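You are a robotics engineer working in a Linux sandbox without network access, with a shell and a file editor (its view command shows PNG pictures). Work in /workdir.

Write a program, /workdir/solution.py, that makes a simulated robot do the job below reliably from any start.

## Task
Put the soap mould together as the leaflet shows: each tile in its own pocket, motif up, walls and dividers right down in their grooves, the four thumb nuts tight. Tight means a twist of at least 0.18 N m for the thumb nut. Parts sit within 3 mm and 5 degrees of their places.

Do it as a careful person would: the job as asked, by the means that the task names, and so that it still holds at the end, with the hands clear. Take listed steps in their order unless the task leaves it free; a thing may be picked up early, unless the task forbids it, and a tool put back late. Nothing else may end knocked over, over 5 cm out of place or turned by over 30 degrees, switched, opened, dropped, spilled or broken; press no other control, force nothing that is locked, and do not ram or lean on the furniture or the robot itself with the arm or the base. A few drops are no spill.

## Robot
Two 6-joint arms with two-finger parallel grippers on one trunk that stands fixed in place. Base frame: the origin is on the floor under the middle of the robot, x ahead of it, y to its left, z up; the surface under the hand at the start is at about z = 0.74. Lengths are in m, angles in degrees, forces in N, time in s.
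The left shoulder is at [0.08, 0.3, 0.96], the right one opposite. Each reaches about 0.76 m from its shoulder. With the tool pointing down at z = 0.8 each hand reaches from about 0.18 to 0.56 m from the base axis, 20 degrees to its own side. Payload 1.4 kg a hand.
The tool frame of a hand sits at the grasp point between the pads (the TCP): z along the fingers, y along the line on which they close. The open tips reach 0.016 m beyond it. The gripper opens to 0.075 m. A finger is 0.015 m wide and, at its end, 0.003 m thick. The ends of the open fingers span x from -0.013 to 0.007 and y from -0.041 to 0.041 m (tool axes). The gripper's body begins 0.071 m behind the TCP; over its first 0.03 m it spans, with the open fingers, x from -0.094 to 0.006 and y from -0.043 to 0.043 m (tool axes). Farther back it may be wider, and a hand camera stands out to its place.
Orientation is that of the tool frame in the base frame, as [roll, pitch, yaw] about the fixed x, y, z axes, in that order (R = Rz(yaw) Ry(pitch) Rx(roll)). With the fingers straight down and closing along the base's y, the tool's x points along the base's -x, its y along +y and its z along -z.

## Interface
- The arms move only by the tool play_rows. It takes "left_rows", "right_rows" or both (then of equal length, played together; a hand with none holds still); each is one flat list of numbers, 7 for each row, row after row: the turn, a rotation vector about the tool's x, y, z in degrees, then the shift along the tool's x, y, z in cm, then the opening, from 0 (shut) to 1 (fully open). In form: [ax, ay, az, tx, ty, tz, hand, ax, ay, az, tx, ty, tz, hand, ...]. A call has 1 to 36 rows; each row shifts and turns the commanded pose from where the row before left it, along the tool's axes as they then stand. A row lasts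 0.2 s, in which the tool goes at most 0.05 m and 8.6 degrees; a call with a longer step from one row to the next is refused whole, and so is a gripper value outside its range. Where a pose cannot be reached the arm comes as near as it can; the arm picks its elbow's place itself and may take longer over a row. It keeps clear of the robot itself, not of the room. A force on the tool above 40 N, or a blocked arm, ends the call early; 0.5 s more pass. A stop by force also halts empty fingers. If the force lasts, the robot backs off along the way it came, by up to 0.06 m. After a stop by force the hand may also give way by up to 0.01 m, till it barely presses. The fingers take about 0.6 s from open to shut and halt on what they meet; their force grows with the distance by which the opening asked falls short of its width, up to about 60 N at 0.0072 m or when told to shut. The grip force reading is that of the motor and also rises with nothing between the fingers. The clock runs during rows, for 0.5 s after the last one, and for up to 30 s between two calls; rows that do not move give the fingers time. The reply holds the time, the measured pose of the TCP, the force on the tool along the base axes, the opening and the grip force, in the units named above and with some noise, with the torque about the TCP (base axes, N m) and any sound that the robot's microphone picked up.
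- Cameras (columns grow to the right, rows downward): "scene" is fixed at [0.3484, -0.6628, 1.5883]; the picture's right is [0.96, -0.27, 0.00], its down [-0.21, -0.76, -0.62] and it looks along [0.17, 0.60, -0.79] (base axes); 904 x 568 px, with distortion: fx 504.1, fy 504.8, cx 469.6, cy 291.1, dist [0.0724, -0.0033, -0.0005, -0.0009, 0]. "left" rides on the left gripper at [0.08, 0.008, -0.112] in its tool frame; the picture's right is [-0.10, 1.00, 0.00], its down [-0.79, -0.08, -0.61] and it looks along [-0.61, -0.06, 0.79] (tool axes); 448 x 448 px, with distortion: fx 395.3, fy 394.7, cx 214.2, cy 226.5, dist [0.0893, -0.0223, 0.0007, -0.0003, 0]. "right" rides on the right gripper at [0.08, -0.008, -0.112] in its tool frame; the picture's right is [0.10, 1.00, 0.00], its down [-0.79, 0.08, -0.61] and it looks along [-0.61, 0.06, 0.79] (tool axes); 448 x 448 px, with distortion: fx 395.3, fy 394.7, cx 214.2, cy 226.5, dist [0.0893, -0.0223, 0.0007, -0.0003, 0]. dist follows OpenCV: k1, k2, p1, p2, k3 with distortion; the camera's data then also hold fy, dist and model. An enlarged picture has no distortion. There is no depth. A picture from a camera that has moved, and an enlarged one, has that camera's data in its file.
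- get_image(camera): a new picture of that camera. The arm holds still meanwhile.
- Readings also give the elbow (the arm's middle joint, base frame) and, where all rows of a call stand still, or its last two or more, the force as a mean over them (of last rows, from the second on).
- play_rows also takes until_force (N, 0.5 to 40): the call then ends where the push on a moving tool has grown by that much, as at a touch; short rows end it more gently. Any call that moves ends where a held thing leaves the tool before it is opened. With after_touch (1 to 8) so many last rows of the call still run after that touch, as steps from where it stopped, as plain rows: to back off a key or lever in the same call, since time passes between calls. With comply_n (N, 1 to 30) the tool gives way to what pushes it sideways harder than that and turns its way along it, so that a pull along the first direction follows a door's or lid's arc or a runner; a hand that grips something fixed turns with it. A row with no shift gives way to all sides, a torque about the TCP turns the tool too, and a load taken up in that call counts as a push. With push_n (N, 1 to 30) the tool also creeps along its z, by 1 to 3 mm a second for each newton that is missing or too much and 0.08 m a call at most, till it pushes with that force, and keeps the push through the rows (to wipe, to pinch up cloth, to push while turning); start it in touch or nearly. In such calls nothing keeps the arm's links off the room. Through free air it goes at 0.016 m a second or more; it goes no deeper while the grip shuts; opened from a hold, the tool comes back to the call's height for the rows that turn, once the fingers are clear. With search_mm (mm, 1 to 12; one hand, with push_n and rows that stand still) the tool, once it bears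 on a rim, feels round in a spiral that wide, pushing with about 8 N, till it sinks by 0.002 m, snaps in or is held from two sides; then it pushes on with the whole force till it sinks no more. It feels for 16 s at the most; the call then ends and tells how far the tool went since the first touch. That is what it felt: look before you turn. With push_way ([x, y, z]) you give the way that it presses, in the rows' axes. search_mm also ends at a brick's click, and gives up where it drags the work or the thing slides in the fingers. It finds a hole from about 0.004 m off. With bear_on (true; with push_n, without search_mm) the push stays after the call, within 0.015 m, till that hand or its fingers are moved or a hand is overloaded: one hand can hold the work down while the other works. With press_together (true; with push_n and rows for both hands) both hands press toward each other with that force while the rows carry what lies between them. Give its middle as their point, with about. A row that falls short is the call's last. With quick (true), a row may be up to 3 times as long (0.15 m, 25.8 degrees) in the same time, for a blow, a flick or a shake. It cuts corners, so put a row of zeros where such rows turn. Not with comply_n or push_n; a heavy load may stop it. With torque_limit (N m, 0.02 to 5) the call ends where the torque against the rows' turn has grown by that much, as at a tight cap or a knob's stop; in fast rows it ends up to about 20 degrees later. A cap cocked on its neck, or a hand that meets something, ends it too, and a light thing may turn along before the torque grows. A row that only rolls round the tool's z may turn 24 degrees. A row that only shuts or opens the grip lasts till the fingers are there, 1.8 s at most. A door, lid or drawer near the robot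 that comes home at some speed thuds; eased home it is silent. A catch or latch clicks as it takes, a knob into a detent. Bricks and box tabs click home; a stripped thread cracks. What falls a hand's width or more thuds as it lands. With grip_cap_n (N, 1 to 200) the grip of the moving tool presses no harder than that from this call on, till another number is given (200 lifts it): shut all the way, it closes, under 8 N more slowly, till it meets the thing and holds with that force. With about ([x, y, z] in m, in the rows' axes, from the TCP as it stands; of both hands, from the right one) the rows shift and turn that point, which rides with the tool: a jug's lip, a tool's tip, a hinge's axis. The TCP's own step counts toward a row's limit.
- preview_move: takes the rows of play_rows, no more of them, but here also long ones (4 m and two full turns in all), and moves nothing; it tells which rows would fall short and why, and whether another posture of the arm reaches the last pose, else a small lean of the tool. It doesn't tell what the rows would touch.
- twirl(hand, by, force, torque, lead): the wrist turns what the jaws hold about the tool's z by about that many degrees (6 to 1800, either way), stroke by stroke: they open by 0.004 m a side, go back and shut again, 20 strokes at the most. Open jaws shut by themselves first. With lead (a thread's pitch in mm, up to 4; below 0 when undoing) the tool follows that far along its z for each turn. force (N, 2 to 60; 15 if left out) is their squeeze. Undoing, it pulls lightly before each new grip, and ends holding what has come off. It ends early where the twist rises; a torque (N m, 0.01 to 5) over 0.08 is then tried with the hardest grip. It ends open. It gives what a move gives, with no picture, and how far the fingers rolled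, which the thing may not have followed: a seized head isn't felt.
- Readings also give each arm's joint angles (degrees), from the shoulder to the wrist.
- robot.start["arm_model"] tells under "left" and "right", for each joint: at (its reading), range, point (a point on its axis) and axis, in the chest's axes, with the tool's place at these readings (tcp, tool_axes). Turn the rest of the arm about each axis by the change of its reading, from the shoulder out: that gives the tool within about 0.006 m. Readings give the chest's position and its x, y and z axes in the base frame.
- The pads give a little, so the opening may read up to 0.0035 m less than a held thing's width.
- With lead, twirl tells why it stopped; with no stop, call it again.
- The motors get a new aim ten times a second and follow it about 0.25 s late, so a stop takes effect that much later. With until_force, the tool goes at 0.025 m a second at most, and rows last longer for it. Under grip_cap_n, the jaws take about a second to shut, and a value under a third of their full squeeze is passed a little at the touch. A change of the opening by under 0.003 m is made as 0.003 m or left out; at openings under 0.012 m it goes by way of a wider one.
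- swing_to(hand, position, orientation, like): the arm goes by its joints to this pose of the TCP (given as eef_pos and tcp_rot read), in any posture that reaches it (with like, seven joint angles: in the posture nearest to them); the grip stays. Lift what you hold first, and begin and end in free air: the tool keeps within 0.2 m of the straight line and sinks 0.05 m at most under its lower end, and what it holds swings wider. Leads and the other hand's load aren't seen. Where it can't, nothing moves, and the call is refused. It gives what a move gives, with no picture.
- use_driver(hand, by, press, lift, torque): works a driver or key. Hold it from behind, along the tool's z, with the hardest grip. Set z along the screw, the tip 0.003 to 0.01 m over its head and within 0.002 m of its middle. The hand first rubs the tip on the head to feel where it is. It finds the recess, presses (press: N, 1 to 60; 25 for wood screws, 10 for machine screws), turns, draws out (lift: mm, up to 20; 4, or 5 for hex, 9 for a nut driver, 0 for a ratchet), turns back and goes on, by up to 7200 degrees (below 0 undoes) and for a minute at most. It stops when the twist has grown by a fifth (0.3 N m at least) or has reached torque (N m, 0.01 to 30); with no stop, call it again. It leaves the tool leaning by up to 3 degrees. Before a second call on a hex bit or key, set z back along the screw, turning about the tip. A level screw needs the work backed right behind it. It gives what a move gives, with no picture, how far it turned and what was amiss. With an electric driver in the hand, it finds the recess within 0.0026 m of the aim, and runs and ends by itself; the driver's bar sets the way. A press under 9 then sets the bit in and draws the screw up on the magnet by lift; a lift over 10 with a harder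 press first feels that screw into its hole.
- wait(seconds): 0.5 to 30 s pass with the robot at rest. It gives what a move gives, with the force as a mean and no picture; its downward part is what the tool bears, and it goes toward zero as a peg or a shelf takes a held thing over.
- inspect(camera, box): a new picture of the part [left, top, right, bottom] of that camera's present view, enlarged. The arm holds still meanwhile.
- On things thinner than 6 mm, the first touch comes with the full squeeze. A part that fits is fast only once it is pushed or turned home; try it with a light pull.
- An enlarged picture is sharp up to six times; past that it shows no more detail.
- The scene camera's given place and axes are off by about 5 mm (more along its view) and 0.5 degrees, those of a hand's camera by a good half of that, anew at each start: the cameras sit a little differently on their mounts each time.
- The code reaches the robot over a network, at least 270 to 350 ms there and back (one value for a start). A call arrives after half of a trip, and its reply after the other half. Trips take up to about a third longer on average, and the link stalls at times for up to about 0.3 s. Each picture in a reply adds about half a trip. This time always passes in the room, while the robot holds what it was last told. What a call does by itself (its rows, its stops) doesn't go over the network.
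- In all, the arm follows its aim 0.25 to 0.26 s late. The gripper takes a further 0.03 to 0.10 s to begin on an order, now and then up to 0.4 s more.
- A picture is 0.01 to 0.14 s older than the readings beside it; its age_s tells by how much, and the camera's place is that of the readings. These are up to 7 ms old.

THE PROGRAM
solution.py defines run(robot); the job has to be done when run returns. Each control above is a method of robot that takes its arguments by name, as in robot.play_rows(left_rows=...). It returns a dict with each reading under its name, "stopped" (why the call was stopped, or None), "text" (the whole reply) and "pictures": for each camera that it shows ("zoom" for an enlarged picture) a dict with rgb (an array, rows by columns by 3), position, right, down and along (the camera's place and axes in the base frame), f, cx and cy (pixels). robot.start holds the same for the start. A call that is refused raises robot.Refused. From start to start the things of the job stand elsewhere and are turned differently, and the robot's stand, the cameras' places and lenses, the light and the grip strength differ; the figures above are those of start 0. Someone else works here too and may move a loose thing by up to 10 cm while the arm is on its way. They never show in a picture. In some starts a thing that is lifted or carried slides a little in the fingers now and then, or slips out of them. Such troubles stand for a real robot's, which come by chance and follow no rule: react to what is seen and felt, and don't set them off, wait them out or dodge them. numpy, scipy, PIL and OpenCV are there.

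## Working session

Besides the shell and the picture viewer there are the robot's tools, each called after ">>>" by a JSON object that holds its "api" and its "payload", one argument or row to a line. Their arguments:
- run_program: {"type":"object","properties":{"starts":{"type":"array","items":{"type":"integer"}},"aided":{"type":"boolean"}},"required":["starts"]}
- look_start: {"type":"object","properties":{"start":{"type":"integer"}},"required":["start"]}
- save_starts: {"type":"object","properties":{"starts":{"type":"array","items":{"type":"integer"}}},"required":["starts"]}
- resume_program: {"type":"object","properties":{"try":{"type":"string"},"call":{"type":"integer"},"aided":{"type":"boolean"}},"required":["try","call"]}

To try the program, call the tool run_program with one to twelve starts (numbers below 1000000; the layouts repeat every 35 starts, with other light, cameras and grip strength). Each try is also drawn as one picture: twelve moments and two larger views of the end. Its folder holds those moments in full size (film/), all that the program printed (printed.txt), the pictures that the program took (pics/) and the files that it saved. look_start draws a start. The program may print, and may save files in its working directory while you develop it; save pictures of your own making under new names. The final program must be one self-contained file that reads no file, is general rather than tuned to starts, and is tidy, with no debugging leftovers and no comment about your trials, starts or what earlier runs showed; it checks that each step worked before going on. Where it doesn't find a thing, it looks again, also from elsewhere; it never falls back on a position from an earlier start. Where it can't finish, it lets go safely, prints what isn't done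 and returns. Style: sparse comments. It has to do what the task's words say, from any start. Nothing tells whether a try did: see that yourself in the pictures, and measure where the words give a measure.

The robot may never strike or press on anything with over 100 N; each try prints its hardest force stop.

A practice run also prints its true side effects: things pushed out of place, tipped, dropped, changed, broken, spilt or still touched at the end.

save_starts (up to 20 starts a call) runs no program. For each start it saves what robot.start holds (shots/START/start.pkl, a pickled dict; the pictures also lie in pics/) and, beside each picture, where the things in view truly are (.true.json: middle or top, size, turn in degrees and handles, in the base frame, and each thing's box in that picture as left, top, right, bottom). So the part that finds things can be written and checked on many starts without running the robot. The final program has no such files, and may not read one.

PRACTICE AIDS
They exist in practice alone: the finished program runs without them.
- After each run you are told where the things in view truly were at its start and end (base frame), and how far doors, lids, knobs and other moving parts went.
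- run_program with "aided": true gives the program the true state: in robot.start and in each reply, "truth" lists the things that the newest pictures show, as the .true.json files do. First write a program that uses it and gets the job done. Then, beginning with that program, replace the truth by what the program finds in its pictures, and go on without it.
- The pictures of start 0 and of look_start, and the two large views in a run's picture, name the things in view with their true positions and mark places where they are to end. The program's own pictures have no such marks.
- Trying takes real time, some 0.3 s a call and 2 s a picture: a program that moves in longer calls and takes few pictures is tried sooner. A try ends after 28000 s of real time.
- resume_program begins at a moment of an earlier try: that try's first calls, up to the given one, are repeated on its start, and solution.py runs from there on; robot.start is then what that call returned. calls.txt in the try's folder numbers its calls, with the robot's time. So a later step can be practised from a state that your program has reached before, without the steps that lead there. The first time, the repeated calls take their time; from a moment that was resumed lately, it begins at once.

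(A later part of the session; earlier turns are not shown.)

>>> {"api": "resume_program", "payload": {
  "try": "025_start7",
  "call": 475
}}

```text
start 7: the program ran to its end; ended at 847 s after 30 calls; force stops 0; side effects: none; picture: runs/026_start7/film.png
truly, at the start (base frame, m): mould base middle [0.427, -0.029, 0.786], turned 86.0 degrees; pink motif tile middle [0.367, -0.356, 0.747], turned -97.0 degrees; yellow motif tile middle [0.283, -0.449, 0.747], turned 12.0 degrees; teal motif tile middle [0.362, -0.235, 0.747], turned 142.0 degrees; purple motif tile middle [0.256, -0.26, 0.747], turned 57.0 degrees; orange motif tile middle [0.365, -0.543, 0.747], turned -110.0 degrees; blue motif tile middle [0.266, -0.356, 0.747], turned -93.0 degrees; long wall middle [0.248, 0.221, 0.765], turned -91.0 degrees; end wall middle [0.347, 0.213, 0.765], turned 96.0 degrees; cross divider middle [0.501, 0.212, 0.771], turned -93.0 degrees; clamp bar middle [0.45, -0.286, 0.745], turned -85.0 degrees; long wall middle [0.29, 0.22, 0.765], turned 92.0 degrees; end wall middle [0.404, 0.215, 0.765], turned -100.0 degrees; cross divider middle [0.541, 0.21, 0.771], turned -93.0 degrees; clamp bar middle [0.62, -0.4, 0.745], turned 5.0 degrees; long divider middle [0.461, 0.214, 0.771], turned -93.0 degrees
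truly, at the end (base frame, m): mould base middle [0.426, -0.029, 0.786], turned 87.0 degrees; pink motif tile middle [0.385, -0.084, 0.762], turned -94.0 degrees; yellow motif tile middle [0.388, -0.026, 0.762], turned 87.0 degrees; teal motif tile middle [0.392, 0.03, 0.762], turned 86.0 degrees; purple motif tile middle [0.256, -0.26, 0.747], turned 57.0 degrees; orange motif tile middle [0.3, -0.536, 0.747], turned -110.0 degrees; blue motif tile middle [0.266, -0.356, 0.747], turned -93.0 degrees; long wall middle [0.343, -0.024, 0.785], turned -94.0 degrees; cross divider middle [0.428, -0.001, 0.785], turned 177.0 degrees; clamp bar middle [0.42, -0.132, 0.815], turned -3.0 degrees; long wall middle [0.51, -0.034, 0.785], turned 86.0 degrees; end wall middle [0.432, 0.06, 0.785], turned 176.0 degrees; cross divider middle [0.425, -0.058, 0.785], turned -3.0 degrees; clamp bar middle [0.433, 0.074, 0.815], turned -3.0 degrees; long divider middle [0.426, -0.029, 0.785], turned 87.0 degrees; thumb nut middle [0.249, -0.022, 0.747], turned 60.0 degrees
42s] 200 cmd 114.0 got 113.7 Mz 0.59 tau6 0.55 [-1.   0.3  6.6] w 23.7 52.1 [1.4 0.4 0.2]
[502 447s] 200 cmd 120.0 got 119.8 Mz 0.61 tau6 0.60 [2.7 1.9 8.7] w 24.0 52.2 [ 0.7 -0.   0. ]
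[503 453s] 200 cmd 126.0 got 126.2 Mz 0.43 tau6 0.51 [ 0.7 -1.6  7.4] w 24.3 52.2 [-0.2  0.2 -0.1]
[504 456s] open Mz 0.03 tau6 0.07 [ 0.4 -0.8  0.8]
[505 457s] base [0.7 0.5 0.2] [ 0.   0.  -9.9  0.   0.  -0. ]
                                                                                                                                                                                                                                                                                                                                                                                                                                                                                                                                                                                                                                                                                                                                                                                                                                                                                                                                                                                                                                                                                                                                                                                                                                                                                                                                                                                                                                                                                                                                                                                                                                                                                                                                                                                                                                                                                                                                                                                                                                                                                                                                                                                    .
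```

```bash
cd /workdir && grep -v "^   *\.$\|checkpoint" runs/026_start7/printed.txt | cut -c1-180
```

```text
[475 304s] resumed /workdir/runs/025_start7/ck/475.pkl
[475 304s] span 146.0675921284335 -91.93240787156651
[477 314s] 22 cmd 6.0 got 5.2 Mz 0.07 tau6 0.07 [ 0.8 -0.5  0.4] w 24.6 18.8 [-0.1 -0.3  0.3]
[478 321s] 22 cmd 12.0 got 12.5 Mz 0.02 tau6 -0.10 [-2.1 -1.8  1.5] w 24.0 19.4 [-0.5 -0.   0.2]
[479 328s] 22 cmd 18.0 got 17.0 Mz 0.16 tau6 0.05 [-1.7 -2.   2.9] w 23.7 18.8 [-0.3 -0.2 -0. ]
[480 334s] 22 cmd 24.0 got 23.5 Mz 0.24 tau6 0.18 [-1.  -1.1  1.8] w 23.7 19.8 [ 0.  -0.5  0.3]
[481 340s] 22 cmd 30.0 got 29.9 Mz 0.26 tau6 0.19 [-1.2 -0.9  0.4] w 24.3 20.0 [-0.2  0.1  0.1]
[482 346s] 22 cmd 36.0 got 36.4 Mz 0.21 tau6 0.13 [-1.6 -0.9  1.3] w 24.6 22.7 [ 0.2 -0.7 -0. ]
[483 352s] 22 cmd 42.0 got 42.2 Mz 0.13 tau6 0.11 [ 0.1 -1.8  1.9] w 24.6 23.2 [-0.3  0.3  0. ]
[484 355s] open Mz -0.02 tau6 -0.12 [-2.  -1.1  0. ]
[485 356s] base [-2.7 -1.6 -0.7] [ 0.   0.  -9.8  0.   0.   0. ]
[487 368s] 35 cmd 48.0 got 46.7 Mz 0.11 tau6 0.07 [-0.7 -1.1 -3.8] w 24.6 30.3 [-0.1  2.2 -1.1]
[488 374s] 35 cmd 54.0 got 54.8 Mz 0.00 tau6 -0.11 [-2.5 -1.4 -5.5] w 24.0 27.9 [ 0.4  1.3 -0.5]
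[489 382s] 35 cmd 60.0 got 59.1 Mz 0.15 tau6 0.16 [ 0.2  0.6 -4.2] w 23.7 30.1 [-0.   1.9 -0.1]
[490 388s] 35 cmd 66.0 got 65.0 Mz 0.36 tau6 0.22 [-3.1  0.8 -5. ] w 23.7 30.7 [ 0.3  0.8 -0.1]
[491 395s] 35 cmd 72.0 got 72.0 Mz 0.35 tau6 0.26 [-1.6  1.9 -3.5] w 24.0 32.6 [ 0.2  0.  -0.1]
[492 400s] 35 cmd 78.0 got 78.2 Mz 0.30 tau6 0.19 [-2.6  0.4 -6.4] w 24.3 34.8 [-0.1 -0.3  0.2]
[493 403s] open Mz 0.05 tau6 0.06 [ 0.3  0.3 -1.4]
[494 404s] base [ 0.2 -0.1 -0.1] [  0.    0.  -10.7   0.    0.    0. ]
[496 412s] 200 cmd 84.0 got 81.8 Mz 0.39 tau6 0.32 [-2.5 -1.9  0.7] w 24.3 51.2 [-0.5 -3.1  0.6]
[497 419s] 200 cmd 90.0 got 91.0 Mz 0.24 tau6 0.21 [-1.2 -0.8  1.5] w 24.3 51.9 [-0.  -0.8  0.8]
[498 425s] 200 cmd 96.0 got 96.6 Mz 0.12 tau6 0.03 [-2.5  0.   2.6] w 23.7 52.2 [0.8 0.2 0.8]
[499 430s] 200 cmd 102.0 got 101.2 Mz 0.27 tau6 0.25 [-1.1 -0.4  3.8] w 23.4 52.3 [1.2 0.6 0.6]
[500 436s] 200 cmd 108.0 got 106.6 Mz 0.49 tau6 0.45 [2.5 3.5 7.4] w 23.4 52.0 [1.5 0.6 0.5]
[501 442s] 200 cmd 114.0 got 113.7 Mz 0.59 tau6 0.55 [-1.   0.3  6.6] w 23.7 52.1 [1.4 0.4 0.2]
[502 447s] 200 cmd 120.0 got 119.8 Mz 0.61 tau6 0.60 [2.7 1.9 8.7] w 24.0 52.2 [ 0.7 -0.   0. ]
[503 453s] 200 cmd 126.0 got 126.2 Mz 0.43 tau6 0.51 [ 0.7 -1.6  7.4] w 24.3 52.2 [-0.2  0.2 -0.1]
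[504 456s] open Mz 0.03 tau6 0.07 [ 0.4 -0.8  0.8]
[505 457s] base [0.7 0.5 0.2] [ 0.   0.  -9.9  0.   0.  -0. ]
```

```bash
cd /workdir && wc -l src/*.py dev/*.py && ls runs
```

```text
   123 src/00_geometry.py
   184 src/10_shapes.py
   237 src/20_vision.py
   235 src/30_arm.py
   237 src/40_plan.py
   225 src/60_job.py
     5 dev/build.py
    21 dev/c1.py
    56 dev/c10.py
    19 dev/c11.py
    12 dev/c12.py
    16 dev/c13.py
    19 dev/c14.py
    26 dev/c15.py
    14 dev/c16.py
    37 dev/c2.py
    25 dev/c3.py
    26 dev/c4.py
    24 dev/c5.py
    12 dev/c6.py
    29 dev/c7.py
     7 dev/c8.py
    12 dev/c9.py
    24 dev/core.py
    14 dev/d1.py
    82 dev/debug.py
    31 dev/e1.py
    32 dev/e2.py
    44 dev/e3.py
    13 dev/e4.py
    35 dev/e5.py
    22 dev/e6.py
    32 dev/f1.py
    60 dev/f2.py
    22 dev/g1.py
    50 dev/g2.py
    57 dev/g3.py
    85 dev/geofit.py
    26 dev/k0.py
    11 dev/k1.py
    14 dev/k2.py
    29 dev/layouts.py
    89 dev/lib0.py
    26 dev/p1.py
    12 dev/p2.py
    19 dev/s0.py
    13 dev/sheet.py
     9 dev/show.py
    30 dev/t1.py
    28 dev/t2.py
    19 dev/t3.py
  2529 total
003_start1
004_start1
005_start0
006_start0
007_start0
007_start11
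008_start0
009_start0
010_start12
011_start0
011_start11
012_start0
013_start0
013_start11
013_start14
014_start14
014_start24
014_start30
014_start7
015_start7
016_start0
016_start24
016_start7
017_start7
018_start7
019_start7
020_start7
021_start7
022_start7
023_start7
024_start7
025_start7
026_start7
```

```bash
cd /workdir && cat src/00_geometry.py src/10_shapes.py
```

```text
"""Assembles the soap mould with two soft arms, guided by edge models fitted to the cameras' pictures."""
import itertools

import cv2
import numpy as np

MM = 0.001
DEG = np.pi / 180
TABLE = 0.74
UP = np.array([0.0, 0.0, 1.0])
RNG = np.random.default_rng(0)


# ---------------------------------------------------------------- poses

def turn(vector):
    return cv2.Rodrigues(np.asarray(vector, float))[0]


def rotvec(R):
    w = np.array([R[2, 1] - R[1, 2], R[0, 2] - R[2, 0], R[1, 0] - R[0, 1]]) / 2
    sine, cosine = np.linalg.norm(w), (np.trace(R) - 1) / 2
    if sine > 1e-6:
        return w / sine * np.arctan2(sine, cosine)
    return w if cosine > 0 else cv2.Rodrigues(np.ascontiguousarray(R))[0].ravel()


def pose(R=None, p=(0, 0, 0)):
    T = np.eye(4)
    if R is not None:
        T[:3, :3] = R
    T[:3, 3] = p
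    return T


def shift(x=0.0, y=0.0, z=0.0):
    return pose(None, (x, y, z))


def flat(x, y, z, yaw):
    return pose(turn((0, 0, yaw)), (x, y, z))


inverse = np.linalg.inv


def apply(T, points):
    return np.asarray(points, float) @ T[:3, :3].T + T[:3, 3]


def from_twist(x):
    return pose(turn(x[3:]), x[:3])


def to_twist(T):
    return np.r_[T[:3, 3], rotvec(T[:3, :3])]


def about(point, vector):
    R = turn(vector)
    return pose(R, point - R @ point)


def yaw_of(T):
    return np.arctan2(T[1, 0], T[0, 0])


def wrap(angle, period=2 * np.pi):
    return (angle + period / 2) % period - period / 2


def unit(v):
    return v / (np.linalg.norm(v, axis=-1, keepdims=True) + 1e-12)


def between(A, B, share):
    return pose(A[:3, :3] @ turn(share * rotvec(A[:3, :3].T @ B[:3, :3])), A[:3, 3] + share * (B[:3, 3] - A[:3, 3]))


def line(A, B, step, angle=6 * DEG):
    """Evenly spaced poses after A, up to B."""
    count = int(max(np.array(gap(A, B)) / (step, angle))) + 1
    return [between(A, B, (i + 1) / count) for i in range(count)]


def downward(yaw, tilt=0.0, p=(0, 0, 0)):
    """A tool that points down, its camera looking towards yaw; tilt swings the fingers that way."""
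    return pose(turn((0, 0, yaw)) @ turn((0, -tilt, 0)) @ np.diag([-1.0, 1.0, -1.0]), p)


def gap(A, B):
    D = inverse(A) @ B
    return np.linalg.norm(D[:3, 3]), np.linalg.norm(rotvec(D[:3, :3]))


def spread(xyz, degrees):
    """Standard deviations of a pose, from millimetres and degrees."""
    return np.r_[np.ones(3) * xyz * MM, np.ones(3) * degrees * DEG]


def on_table(xy, degrees):
    return spread((xy, xy, 0), (0, 0, degrees))


class Node:
    """A frame whose pose is given relative to a parent frame."""

    def __init__(self, T, parent=None):
        self.T, self.parent = T, parent

    @property
    def world(self):
        return self.T if self.parent is None else self.parent.world @ self.T

    def chain(self):
        return [self] + (self.parent.chain() if self.parent else [])

    def attach(self, parent):
        W = self.world
        self.parent = parent
        self.T = W if parent is None else inverse(parent.world) @ W


# ---------------------------------------------------------------- the parts' shapes (given in mm)

class Shape:
    """Boxes for hiding and collisions, and points along the edges for finding the part in pictures."""

    def __init__(self, size, boxes):
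        self.size = np.array(size) * MM
        self.boxes = np.array(boxes, float).reshape(-1, 3, 2) * MM
        self.hull = np.c_[self.boxes[:, :, 0].min(0), self.boxes[:, :, 1].max(0)][None]
        self.points = np.zeros((0, 18))
        self.rods = []

    def add(self, p, tangent, n1, n2, w1, w2, weight, margin, step=0.5):
        rank = (np.arange(len(p)) - len(p) // 2) * 0.618034 % 1
        columns = (p * MM, tangent, n1, n2, w1 * MM, w2 * MM, weight, np.c_[margin] * MM, rank[:, None], step * MM)
        rows = np.hstack([np.broadcast_to(c, (len(p), np.shape(c)[-1] if np.ndim(c) else 1)) for c in columns])
        self.points = np.vstack([self.points, rows])

    def edge(self, a, b, n1, n2, w1, w2, weight=1.0):
        a, b = np.array(a, float), np.array(b, float)
        length = np.linalg.norm(b - a)
        step = 0.5 if length < 60 else 1.0
        s = np.arange(step / 2, length, step)
        self.add(a + s[:, None] * unit(b - a), unit(b - a), n1, n2, w1, w2, weight, np.minimum(s, length - s), step)

    def prism(self, outline, low, high, axes=np.eye(3), hollow=False, lower=0.6):
        """The outline runs anticlockwise round a solid; a hollow is cut down from a face at height high."""
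        outline = np.array(outline, float)[::-1 if hollow else 1]
        sides = np.roll(outline, -1, 0) - outline
        lengths = np.linalg.norm(sides, axis=1)
        normals = unit(np.c_[sides[:, 1], -sides[:, 0], 0 * lengths]) @ axes
        width, up = np.ptp(outline, axis=0).min(), axes[2]
        for i, a in enumerate(outline):
            b = a + sides[i]
            at = lambda c, h: np.r_[c, h] @ axes
            self.edge(at(a, high), at(b, high), up, normals[i], width, high - low)
            self.edge(at(a, low), at(b, low), up if hollow else -up, normals[i], width, high - low, lower)
            if np.cross(normals[i - 1], normals[i]) @ np.cross(axes[0], axes[1]) > 0:
                self.edge(at(a, low), at(a, high), normals[i - 1], normals[i], lengths[i - 1], lengths[i], 0.8)
        return self

    def ring(self, x, y, z, radius, side=0, weight=1.0, face=UP):
        a = np.arange(0, 2 * np.pi, 0.4 / radius)
        out = np.c_[np.cos(a), np.sin(a), 0 * a]
        self.add((x, y, z) + radius * out, np.cross(UP, out), face, out * side if side else face, 99, 99, weight, 99 + a, 0.4)
        return self

    def rod(self, x, y, radius, low, high):
        self.rods.append(np.array([x, y, radius, low, high]) * MM)
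        return self

    def samples(self, eye):
        rows = [self.points]
        for x, y, radius, low, high in self.rods:
            z = np.arange(low, high, 0.5 * MM)
            away = np.array([x, y, 0]) - eye * (1, 1, 0)
            for side in unit(np.cross(UP, away)) * [[1], [-1]]:
                row = np.tile(np.r_[(x, y, 0) + radius * side, UP, side, side, 1, 1, 0.7, 1, 0, 0.5 * MM], (len(z), 1))
                row[:, 2], row[:, 16] = z, np.arange(len(z)) * 0.618034 % 1
                rows.append(row)
        return np.vstack(rows)


def rectangle(width, depth, x=0.0, y=0.0):
    return [(x + i * width / 2, y + j * depth / 2) for i, j in ((-1, -1), (1, -1), (1, 1), (-1, 1))]


def notched(length, low, high, notches):
    """A rectangle's outline with notches (middle, width, depth) in its upper side, and the rectangles that fill it."""
    outline, fill, right = [(-length / 2, low), (length / 2, low), (length / 2, high)], [], length / 2
    for middle, width, depth in sorted(notches, reverse=True):
        a, b = middle + width / 2, middle - width / 2
        outline += [(a, high), (a, high - depth), (b, high - depth), (b, high)]
        fill += [(a, right, low, high), (b, a, low, high - depth)]
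        right = b
    return outline + [(-length / 2, high)], fill + [(-length / 2, right, low, high)]


def block(x, y, z):
    return Shape((x, y, z), [(-x / 2, x / 2, -y / 2, y / 2, 0, z)]).prism(rectangle(x, y), 0, z)


def wall(length, thickness, grooves):
    outline, fill = notched(length, -thickness / 2, thickness / 2, grooves)
    return Shape((length, thickness, 50), [f + (0, 50) for f in fill]).prism(outline, 0, 50)


def divider(length, slots, from_above):
    outline, fill = notched(length, 0 if from_above else -50, 50 if from_above else 0, [(s, 6.4, 25) for s in slots])
    boxes = [(a, b, -2.5, 2.5) + ((c, d) if from_above else (-d, -c)) for a, b, c, d in fill]
    axes = np.array([[1, 0, 0], [0, 0, 1 if from_above else -1], [0, 1, 0]], float)
    return Shape((length, 5, 50), boxes).prism(outline, -2.5, 2.5, axes, lower=1.0)


FEET, PLATE, POCKET_DEPTH, STUD_TOP = 3.6, 20, 5.4, 91
STUDS = [(x, y) for y in (83.5, -83.5) for x in (-104, 104)]
POCKETS = {'pink': (-57, 38.5), 'yellow': (0, 38.5), 'teal': (57, 38.5),
           'purple': (-57, -38.5), 'orange': (0, -38.5), 'blue': (57, -38.5)}


def base_shape():
    floor = PLATE - POCKET_DEPTH
    boxes = [(-130, 130, -100, 100, 0, floor)]
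    boxes += [(a, b, -100, 100, floor, PLATE) for a, b in ((-130, -82.8), (-31.2, -25.8), (25.8, 31.2), (82.8, 130))]
    boxes += [(-130, 130, a, b, floor, PLATE) for a, b in ((-100, -74.3), (-2.7, 2.7), (74.3, 100))]
    boxes += [(x - 2.5, x + 2.5, y - 2.5, y + 2.5, PLATE, STUD_TOP - 1) for x, y in STUDS]
    shape = Shape((260, 200, PLATE), boxes).prism(rectangle(260, 200), FEET, PLATE, lower=0.6)
    for x, y in POCKETS.values():
        shape.prism(rectangle(51.6, 71.6, x, y), floor, PLATE, hollow=True, lower=0.3)
    for x, y in STUDS:
        shape.rod(x, y, 2.9, PLATE + 2, STUD_TOP - 1.5).ring(x, y, STUD_TOP, 2.0, weight=0.4)
    for a, b in (((-45, -100), (-45, -93.8)), ((-45, -93.8), (45, -93.8)), ((45, -93.8), (45, -100))):
        shape.edge((*a, PLATE), (*b, PLATE), UP, UP, 99, 99)
    return shape


def rack_shape():
    outline, fill = notched(110, 0, 20, [(y, 6.4, 14) for y in (-40, 0, 40)])
    axes = np.array([[0, 1, 0], [0, 0, 1], [1, 0, 0]], float)
    return Shape((120, 110, 20), [(-60, 60) + f for f in fill]).prism(outline, -60, 60, axes, lower=1.0)


def nut_shape():
    discs = [(-r * c, r * c, -r * s, r * s, low, high) for r, low, high in ((12.1, 5.5, 15), (7, 0, 5.5))
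             for c, s in ((0.97, 0.24), (0.83, 0.56), (0.56, 0.83), (0.24, 0.97))]
    shape = Shape((24, 24, 15), discs).ring(0, 0, 15, 11.8, side=1).ring(0, 0, 15, 3.25, weight=1.5)
    shape.ring(0, 0, 5.5, 12.1, side=1, weight=0.6, face=-UP).ring(0, 0, 0, 7, side=1, weight=0.5, face=-UP)
    return shape.rod(0, 0, 12.2, 6, 14).rod(0, 0, 7.1, 0.5, 5)


def open_fingers_shape():
    """The outline of the open fingers as a hand's camera sees it, in the tool's frame."""
    outline = np.array([(6.4, 14.6, -29.6), (6.4, 11.4, -21.6), (6.4, 7.8, -13.6), (6.4, 6.2, -5.6), (6.4, 4.8, 2.4),
                        (6.4, 3.4, 10.4), (6.4, 2.7, 14.4), (6.4, 0, 14.4), (0.4, 0, 14.7), (-4.6, 0, 14.5),
                        (-8.6, 0, 10.2), (-13.6, 0, 4.9), (-21.6, 0, -5.6), (-31.6, 0, -21.8)]) + (0, 37.5, 0)
    shape, facing = Shape((0, 0, 0), [0] * 6), np.array([0.6, 0, -0.8])
    for points in (outline, outline * (1, -1, 1)):
            shape.edge(a, b, facing, facing, 99, 99)
    shape.points[:, 15] = 1
    return shape


SHAPES = {
    'fingers': open_fingers_shape(),
    'base': base_shape(),
    'tile': block(70, 50, 14),
    'long wall': wall(244, 18, [(-89, 13.2, 5), (-28.5, 6.2, 4), (28.5, 6.2, 4), (89, 13.2, 5)])
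    .ring(-104, 0, 50, 3.5).ring(104, 0, 50, 3.5),
    'end wall': wall(157, 12, [(0, 6.2, 4)]),
    'long divider': divider(172, (-28.5, 28.5), True),
    'cross divider': divider(155, (0,), False),
    'bar': block(196, 34, 10).ring(-83.5, 0, 10, 4.1).ring(83.5, 0, 10, 4.1),
    'nut': nut_shape(),
    'rack': rack_shape(),
    'deck': Shape((0, 0, 0), [(-200, 176, -465, 465, 50, 126), (-20, 120, 235, 365, 126, 330), (-20, 120, -365, -235, 126, 330)]),
    'upper arm': Shape((0, 0, 0), [(-30, 70, -55, 55, -50, 310)]),
    'forearm': Shape((0, 0, 0), [(-85, 75, -60, 60, 215, 340), (-85, 10, -50, 50, 340, 550)]),
    'wrist': Shape((0, 0, 0), [(-85, 5, -50, 50, 470, 625)]),
    'hand': Shape((0, 0, 0), [(-86, -2, -42, 42, -210, -100), (-97, 8, -55, 55, -100, -55), (0, 100, -22, 22, -142, -106)]),
    'finger': Shape((0, 0, 0), [(-13, 8, 0, 5, 7, 17), (-23, 8, 0, 7, -3, 7), (-35, 8, 0, 9, -13, -3), (-46, 8, 0, 13, -23, -13),
                                (-67, 8, 0, 20, -37, -23), (-97, 8, 0, 28, -55, -37)]),
}


class Thing(Node):
    def __init__(self, kind, T, name=None, parent=None):
        super().__init__(T, parent)
        self.kind, self.name, self.shape = kind, name or kind, SHAPES[kind]


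DECK = Thing('deck', shift(z=TABLE))


def blocked(eye, points, boxes):
    """Which of the sight lines from the eye to the points pass through a box."""
    way = points - eye
    way = np.where(abs(way) < 1e-9, 1e-9, way)
    t = (boxes[None] - eye[None, None, :, None]) / way[:, None, :, None]
    enter = np.minimum(t[..., 0], t[..., 1]).max(2)
    leave = np.maximum(t[..., 0], t[..., 1]).min(2)
    return ((enter < leave) & (enter < 1) & (leave > 0)).any(1)
```

```bash
cd /workdir && cat src/20_vision.py
```

```text
# ---------------------------------------------------------------- fitting shapes to pictures

# Sections of a finger: height, back and front along the tool's x, and thickness, in mm.
FINGER = np.array([(15.5, -5, 6.5, 2.4), (8, -12, 6.5, 3.8), (0, -20, 6.5, 5.3), (-13, -33, 6.5, 8), (-22, -44, 6.5, 12),
                   (-37, -66, 6.5, 19), (-47, -96, 6.5, 26), (-60, -96, 6.5, 28)]) * MM
DIRECTIONS = 12


def corners(box):
    return np.array(list(itertools.product(*box)))


class View:
    """A picture, the frame of the camera that took it, and what hides the scene in it."""

    def __init__(self, picture, camera, screens=()):
        self.rgb, self.camera, self.screens = picture['rgb'], camera, [DECK, *screens]
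        self.f = np.array([picture['f'], picture.get('fy', picture['f'])])
        self.centre = np.array([picture['cx'], picture['cy']])
        self.dist = picture.get('dist')
        self.size = np.array(self.rgb.shape[1::-1])
        self.free = np.ones(self.rgb.shape[:2], np.uint8)
        tone = cv2.GaussianBlur(100 * np.log(self.rgb + np.float32(60)), (0, 0), 0.8)
        self.gx, self.gy = (cv2.Sobel(tone, cv2.CV_32F, *d, scale=0.125) for d in ((1, 0), (0, 1)))
        self.maps = {}

    def pixels(self, X):
        x = X[..., :2] / np.maximum(X[..., 2:], 1e-3)
        if self.dist is not None:
            k1, k2, p1, p2 = self.dist[:4]
            r = np.minimum((x * x).sum(-1, keepdims=True), 2.0)
            x = x * (1 + k1 * r + k2 * r * r + 2 * x @ np.array([[p2], [p1]])) + r * (p2, p1)
        return x * self.f + self.centre

    def project(self, points):
        return self.pixels(apply(inverse(self.camera.world), points))

    def inside(self, uv, border=3):
        within = ((uv > border) & (uv < self.size - 1 - border)).all(-1)
        i = np.clip(np.round(uv), 0, self.size - 1).astype(int)
        return within & (self.free[i[..., 1], i[..., 0]] > 0)

    def mask_gripper(self, opening, margin=1.2 * MM):
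        hulls = [corners([(-0.096, -0.001), (-0.06, 0.06), (-0.085, -0.059)])]
        for side in (1, -1):
            rings = [[(x, side * (opening / 2 + y), z) for x in (back, front) for y in (0, thick)]
                     for z, back, front, thick in FINGER]
            hulls += [np.array(a + b) for a, b in zip(rings, rings[1:])]
        for hull in hulls:
            uv = self.pixels(apply(inverse(self.camera.T), hull))
            cv2.fillConvexPoly(self.free, cv2.convexHull(np.clip(uv, -9999, 9999).astype(np.int32)), 0)
        size = 2 * int(margin / 0.14 * self.f[0]) + 3
        self.free = cv2.erode(self.free, np.ones((size, size), np.uint8))
        return self

    def edge_maps(self, blur):
        """How much of an edge there is near each pixel, for each direction, less the local average."""
        if not self.maps:
            xx, yy, xy = ((a * b).sum(2) for a, b in ((self.gx, self.gx), (self.gy, self.gy), (self.gx, self.gy)))
            strength = np.sqrt(xx + yy)
            bins = (np.arctan2(2 * xy, xx - yy) / 2 / np.pi * DIRECTIONS).astype(np.float32)
            ridge = np.clip(strength - cv2.blur(strength, (7, 7)), 0, None)
            ridge *= self.free / (ridge + 1.5)
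            self.maps[0] = [ridge * np.clip(1.4 - abs(wrap(bins - k, DIRECTIONS)), 0, 1) for k in range(DIRECTIONS)]
        if blur not in self.maps:
            layers = [cv2.GaussianBlur(m, (0, 0), blur) - cv2.blur(m, (25, 25)) for m in self.maps[0]]
            self.maps[blur] = np.pad(np.array(layers) * np.hypot(blur, 0.8), ((0, 0), (1, 1), (1, 1)))
        return self.maps[blur]


class Edges:
    """The points on some things' edges that a view should show."""

    def __init__(self, view, things, others, spacing):
        self.view = view
        eye, to_camera = view.camera.world[:3, 3], inverse(view.camera.world)
        solids = [(inverse(t.world), t.shape) for t in {*things, *others, *view.screens}]
        rows, owner = [np.zeros((0, 7))], []
        for k, thing in enumerate(things):
            W = thing.world
            local_eye = apply(inverse(W), eye)
            S = thing.shape.samples(local_eye)
            X = apply(to_camera @ W, S[:, :3])
            sight = unit(local_eye - S[:, :3])
            scale = view.f[0] / np.maximum(X[:, 2], 1e-3)
            across = np.cross(S[:, 3:6], sight)
            along = np.linalg.norm(across, axis=1) * scale
            facing = np.c_[(S[:, 6:9] * sight).sum(1), (S[:, 9:12] * sight).sum(1)]
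            keep = (X[:, 2] > 0.03) & (S[:, 16] < S[:, 17] * along / spacing) & (S[:, 15] * along > 1.2)
            keep &= (facing.max(1) > -0.1) & view.inside(view.pixels(X))
            S, facing, scale = S[keep], facing[keep], scale[keep]
            narrow = ((facing > 0) & (facing * S[:, 12:14] * scale[:, None] < 3) & (S[:, 12:14] < 0.09)).any(1)
            probe = apply(W, S[:, :3] + 0.25 * MM * (S[:, 6:9] + S[:, 9:12]))
            seen = probe[:, 2] > TABLE - 0.02
            for to_local, solid in solids:
                local, origin = apply(to_local, probe), apply(to_local, eye)
                near = np.flatnonzero(seen & blocked(origin, local, solid.hull))
                seen[near[blocked(origin, local[near], solid.boxes)]] = False
            weight = S[:, 14] * np.where(narrow, 0.25, 1)
            rows.append(np.c_[S[:, :6], weight][seen])
            owner += [k] * int(seen.sum())
        rows = np.vstack(rows)
        self.things, self.owner = things, np.array(owner, int)
        self.local, self.tangent, self.weight = rows[:, :3], rows[:, 3:6], rows[:, 6]

    def locate(self, priors):
        """Their pixels, their normals in the picture, and how the pixels move with the free frames."""
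        view, C = self.view, self.view.camera.world
        W = np.array([t.world for t in self.things])[self.owner]
        X = np.einsum('nij,nj->ni', W[:, :3, :3], self.local) + W[:, :3, 3]
        Xc = apply(inverse(C), X)
        self.uv = view.pixels(Xc)
        lens = np.zeros((len(X), 2, 3))
        lens[:, 0, 0] = lens[:, 1, 1] = 1
        lens[:, :, 2] = -Xc[:, :2] / Xc[:, 2:]
        lens = (lens * (view.f[0] / Xc[:, 2, None, None])) @ C[:3, :3].T
        t = unit(np.einsum('nij,njk,nk->ni', lens, W[:, :3, :3], self.tangent))
        self.normal = np.c_[-t[:, 1], t[:, 0]]
        blocks = []
        for node, root in priors.items():
            sign = np.array([node in t.chain() for t in self.things])[self.owner] - 1.0 * (node in view.camera.chain())
            N = node.world
            motion = np.concatenate([lens, np.cross((X - N[:3, 3])[:, None], lens)], 2)
            blocks.append(sign[:, None, None] * (motion @ (np.kron(np.eye(2), N[:3, :3]) @ root)))
        self.jacobian = np.concatenate(blocks, 2) if blocks else np.zeros((len(X), 2, 0))
        return self

    def score(self, steps, blur):
        maps = self.view.edge_maps(blur)
        pick = slice(None, None, 1 + len(self.uv) * len(steps) // 1500000)
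        layer = np.round(np.arctan2(self.normal[pick, 1], self.normal[pick, 0]) / np.pi * DIRECTIONS).astype(int)
        J, steps = self.jacobian[pick].astype(np.float32), steps.astype(np.float32)
        u, v = (np.clip(self.uv[pick, i, None].astype(np.float32) + 1.5 + J[:, i] @ steps.T, 0, self.view.size[i] + 1)
                .astype(np.int32) for i in (0, 1))
        return self.weight[pick] @ maps[layer[:, None] % DIRECTIONS, v, u] * pick.step

    def measure(self, reach):
        """The offset of the picture's edge from each point along its normal, and how clear that edge is."""
        s = np.arange(-reach - 1, reach + 1.1, 0.5)
        grid = (self.uv[:, None] + self.normal[:, None] * s[:, None]).astype(np.float32)
        gx, gy = (cv2.remap(g, grid[..., 0], grid[..., 1], cv2.INTER_CUBIC) for g in (self.view.gx, self.view.gy))
        nx, ny = self.normal.T[:, :, None, None]
        across, along = (np.linalg.norm(g, axis=2) for g in (gx * nx + gy * ny, gy * nx - gx * ny))
        a, b, c = across[:, :-2], across[:, 1:-1], across[:, 2:]
        clear = np.clip(b - 1.5 * along[:, 1:-1] - 0.5 * across.min(1, keepdims=True), 0, None)
        clear = clear / (clear + 2.5) * ((b >= a) & (b > c))
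        i = np.arange(len(b)), (clear * np.exp(-0.5 * (s[1:-1] / reach) ** 2 * 2)).argmax(1)
        self.offset = s[1:-1][i[1]] + 0.25 * np.clip((a[i] - c[i]) / np.minimum(a[i] - 2 * b[i] + c[i], -1e-6), -2, 2)
        self.clear = clear[i] * self.view.inside(self.uv + self.normal * self.offset[:, None], 2)
        return self


class Fit:
    """Moves the frames in priors (frame: spread, or a root of its covariance) so that the things match the views."""

    def __init__(self, views, things, priors, others=(), spacing=5.0):
        self.views, self.things, self.others, self.spacing = views, list(things), list(others), spacing
        self.priors = {n: np.diag(p)[:, p > 0] if p.ndim == 1 else p for n, p in priors.items()}
        ends = np.cumsum([0] + [p.shape[1] for p in self.priors.values()])
        self.slices = {n: slice(a, b) for n, a, b in zip(self.priors, ends, ends[1:])}
        self.start = {n: n.T.copy() for n in self.priors}
        self.x = np.zeros(ends[-1])
        self.covariance = np.eye(len(self.x))
        self.edges = []

    def put(self, x):
        self.x = x
        for node, root in self.priors.items():
            node.T = self.start[node] @ from_twist(root @ x[self.slices[node]])

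    def undo(self):
        self.put(0 * self.x)

    def collect(self, things=None):
        edges = [Edges(view, things or self.things, self.things + self.others, self.spacing) for view in self.views]
        self.edges = [e for e in edges if len(e.owner)]

    def search(self, nodes=None, things=None, count=4000):
        """Tries poses from all over the prior, and closes in on the best of them."""
        self.collect(things)
        if not self.edges:
            return self
        free = np.zeros(len(self.x), bool)
        for node in nodes or self.priors:
            free[self.slices[node]] = True
        J = np.vstack([e.locate(self.priors).jacobian.reshape(-1, len(free)) for e in self.edges])[:, free]
        power, axes = np.linalg.eigh(2 * J.T @ J / len(J))
        reach = np.sqrt(np.maximum(power, 1e-9))
        tries = RNG.normal(size=(count, free.sum())) * 1.2 @ axes.T - self.x[free]
        tries[0] = 0
        for blur, keep in ((4.0, 60), (4.0, 40), (2.0, 25), (2.0, 15), (1.0, 8), (1.0, 1))[2 * (reach.max() < 5):]:
            steps = np.zeros((len(tries), len(free)))
            steps[:, free] = tries
            value = sum(e.score(steps, blur) for e in self.edges) - 0.5 * ((self.x + steps) ** 2).sum(1)
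            best, open_ = [], np.ones(len(tries), bool)
            while open_.any() and len(best) < keep:
                best.append(tries[np.where(open_, value, -np.inf).argmax()])
                open_ &= np.linalg.norm((tries - best[-1]) @ axes * reach, axis=1) > 0.5 * blur
            jitter = RNG.normal(size=(len(best), 1500 // len(best), free.sum())) * np.minimum(0.45 * blur / reach, 0.6)
            jitter[:, 0] = 0
            tries = (np.array(best)[:, None] + jitter @ axes.T).reshape(-1, free.sum())
        x = self.x.copy()
        x[free] += best[0]
        self.put(x)
        return self

    def refine(self, reaches=(3.0, 2.0, 1.5)):
        self.collect()
        for reach in reaches if self.edges else ():
            J = np.vstack([np.einsum('ni,nik->nk', e.locate(self.priors).normal, e.jacobian) for e in self.edges])
            offset = np.concatenate([e.measure(reach).offset for e in self.edges])
            trust = np.concatenate([e.weight * e.clear for e in self.edges]) / 0.6 ** 2
            step = np.zeros(len(self.x))
            for _ in range(4):
                w = trust / (1 + ((offset - J @ step) / (0.35 * reach)) ** 2) ** 2
                H = J.T @ (J * w[:, None]) + np.eye(len(step))
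                step = np.linalg.solve(H, J.T @ (w * offset) - self.x)
            self.covariance = np.linalg.inv(H)
            self.put(self.x + step)
        for e in self.edges:
            e.locate({}).measure(1.5)
        return self

    def support(self, thing=None):
        """The share of the expected edge points that the pictures bear out, and their number."""
        found = total = 0.0
        for e in self.edges:
            w = e.weight * np.array([thing in (None, t) for t in e.things])[e.owner]
            found += w @ (np.minimum(e.clear / 0.4, 1) * np.exp(-0.5 * (e.offset / 0.8) ** 2))
            total += w.sum()
        return found / max(total, 1e-9), total

    def error(self, node):
        root, s = self.priors[node], self.slices[node]
        return root @ self.covariance[s, s] @ root.T
```

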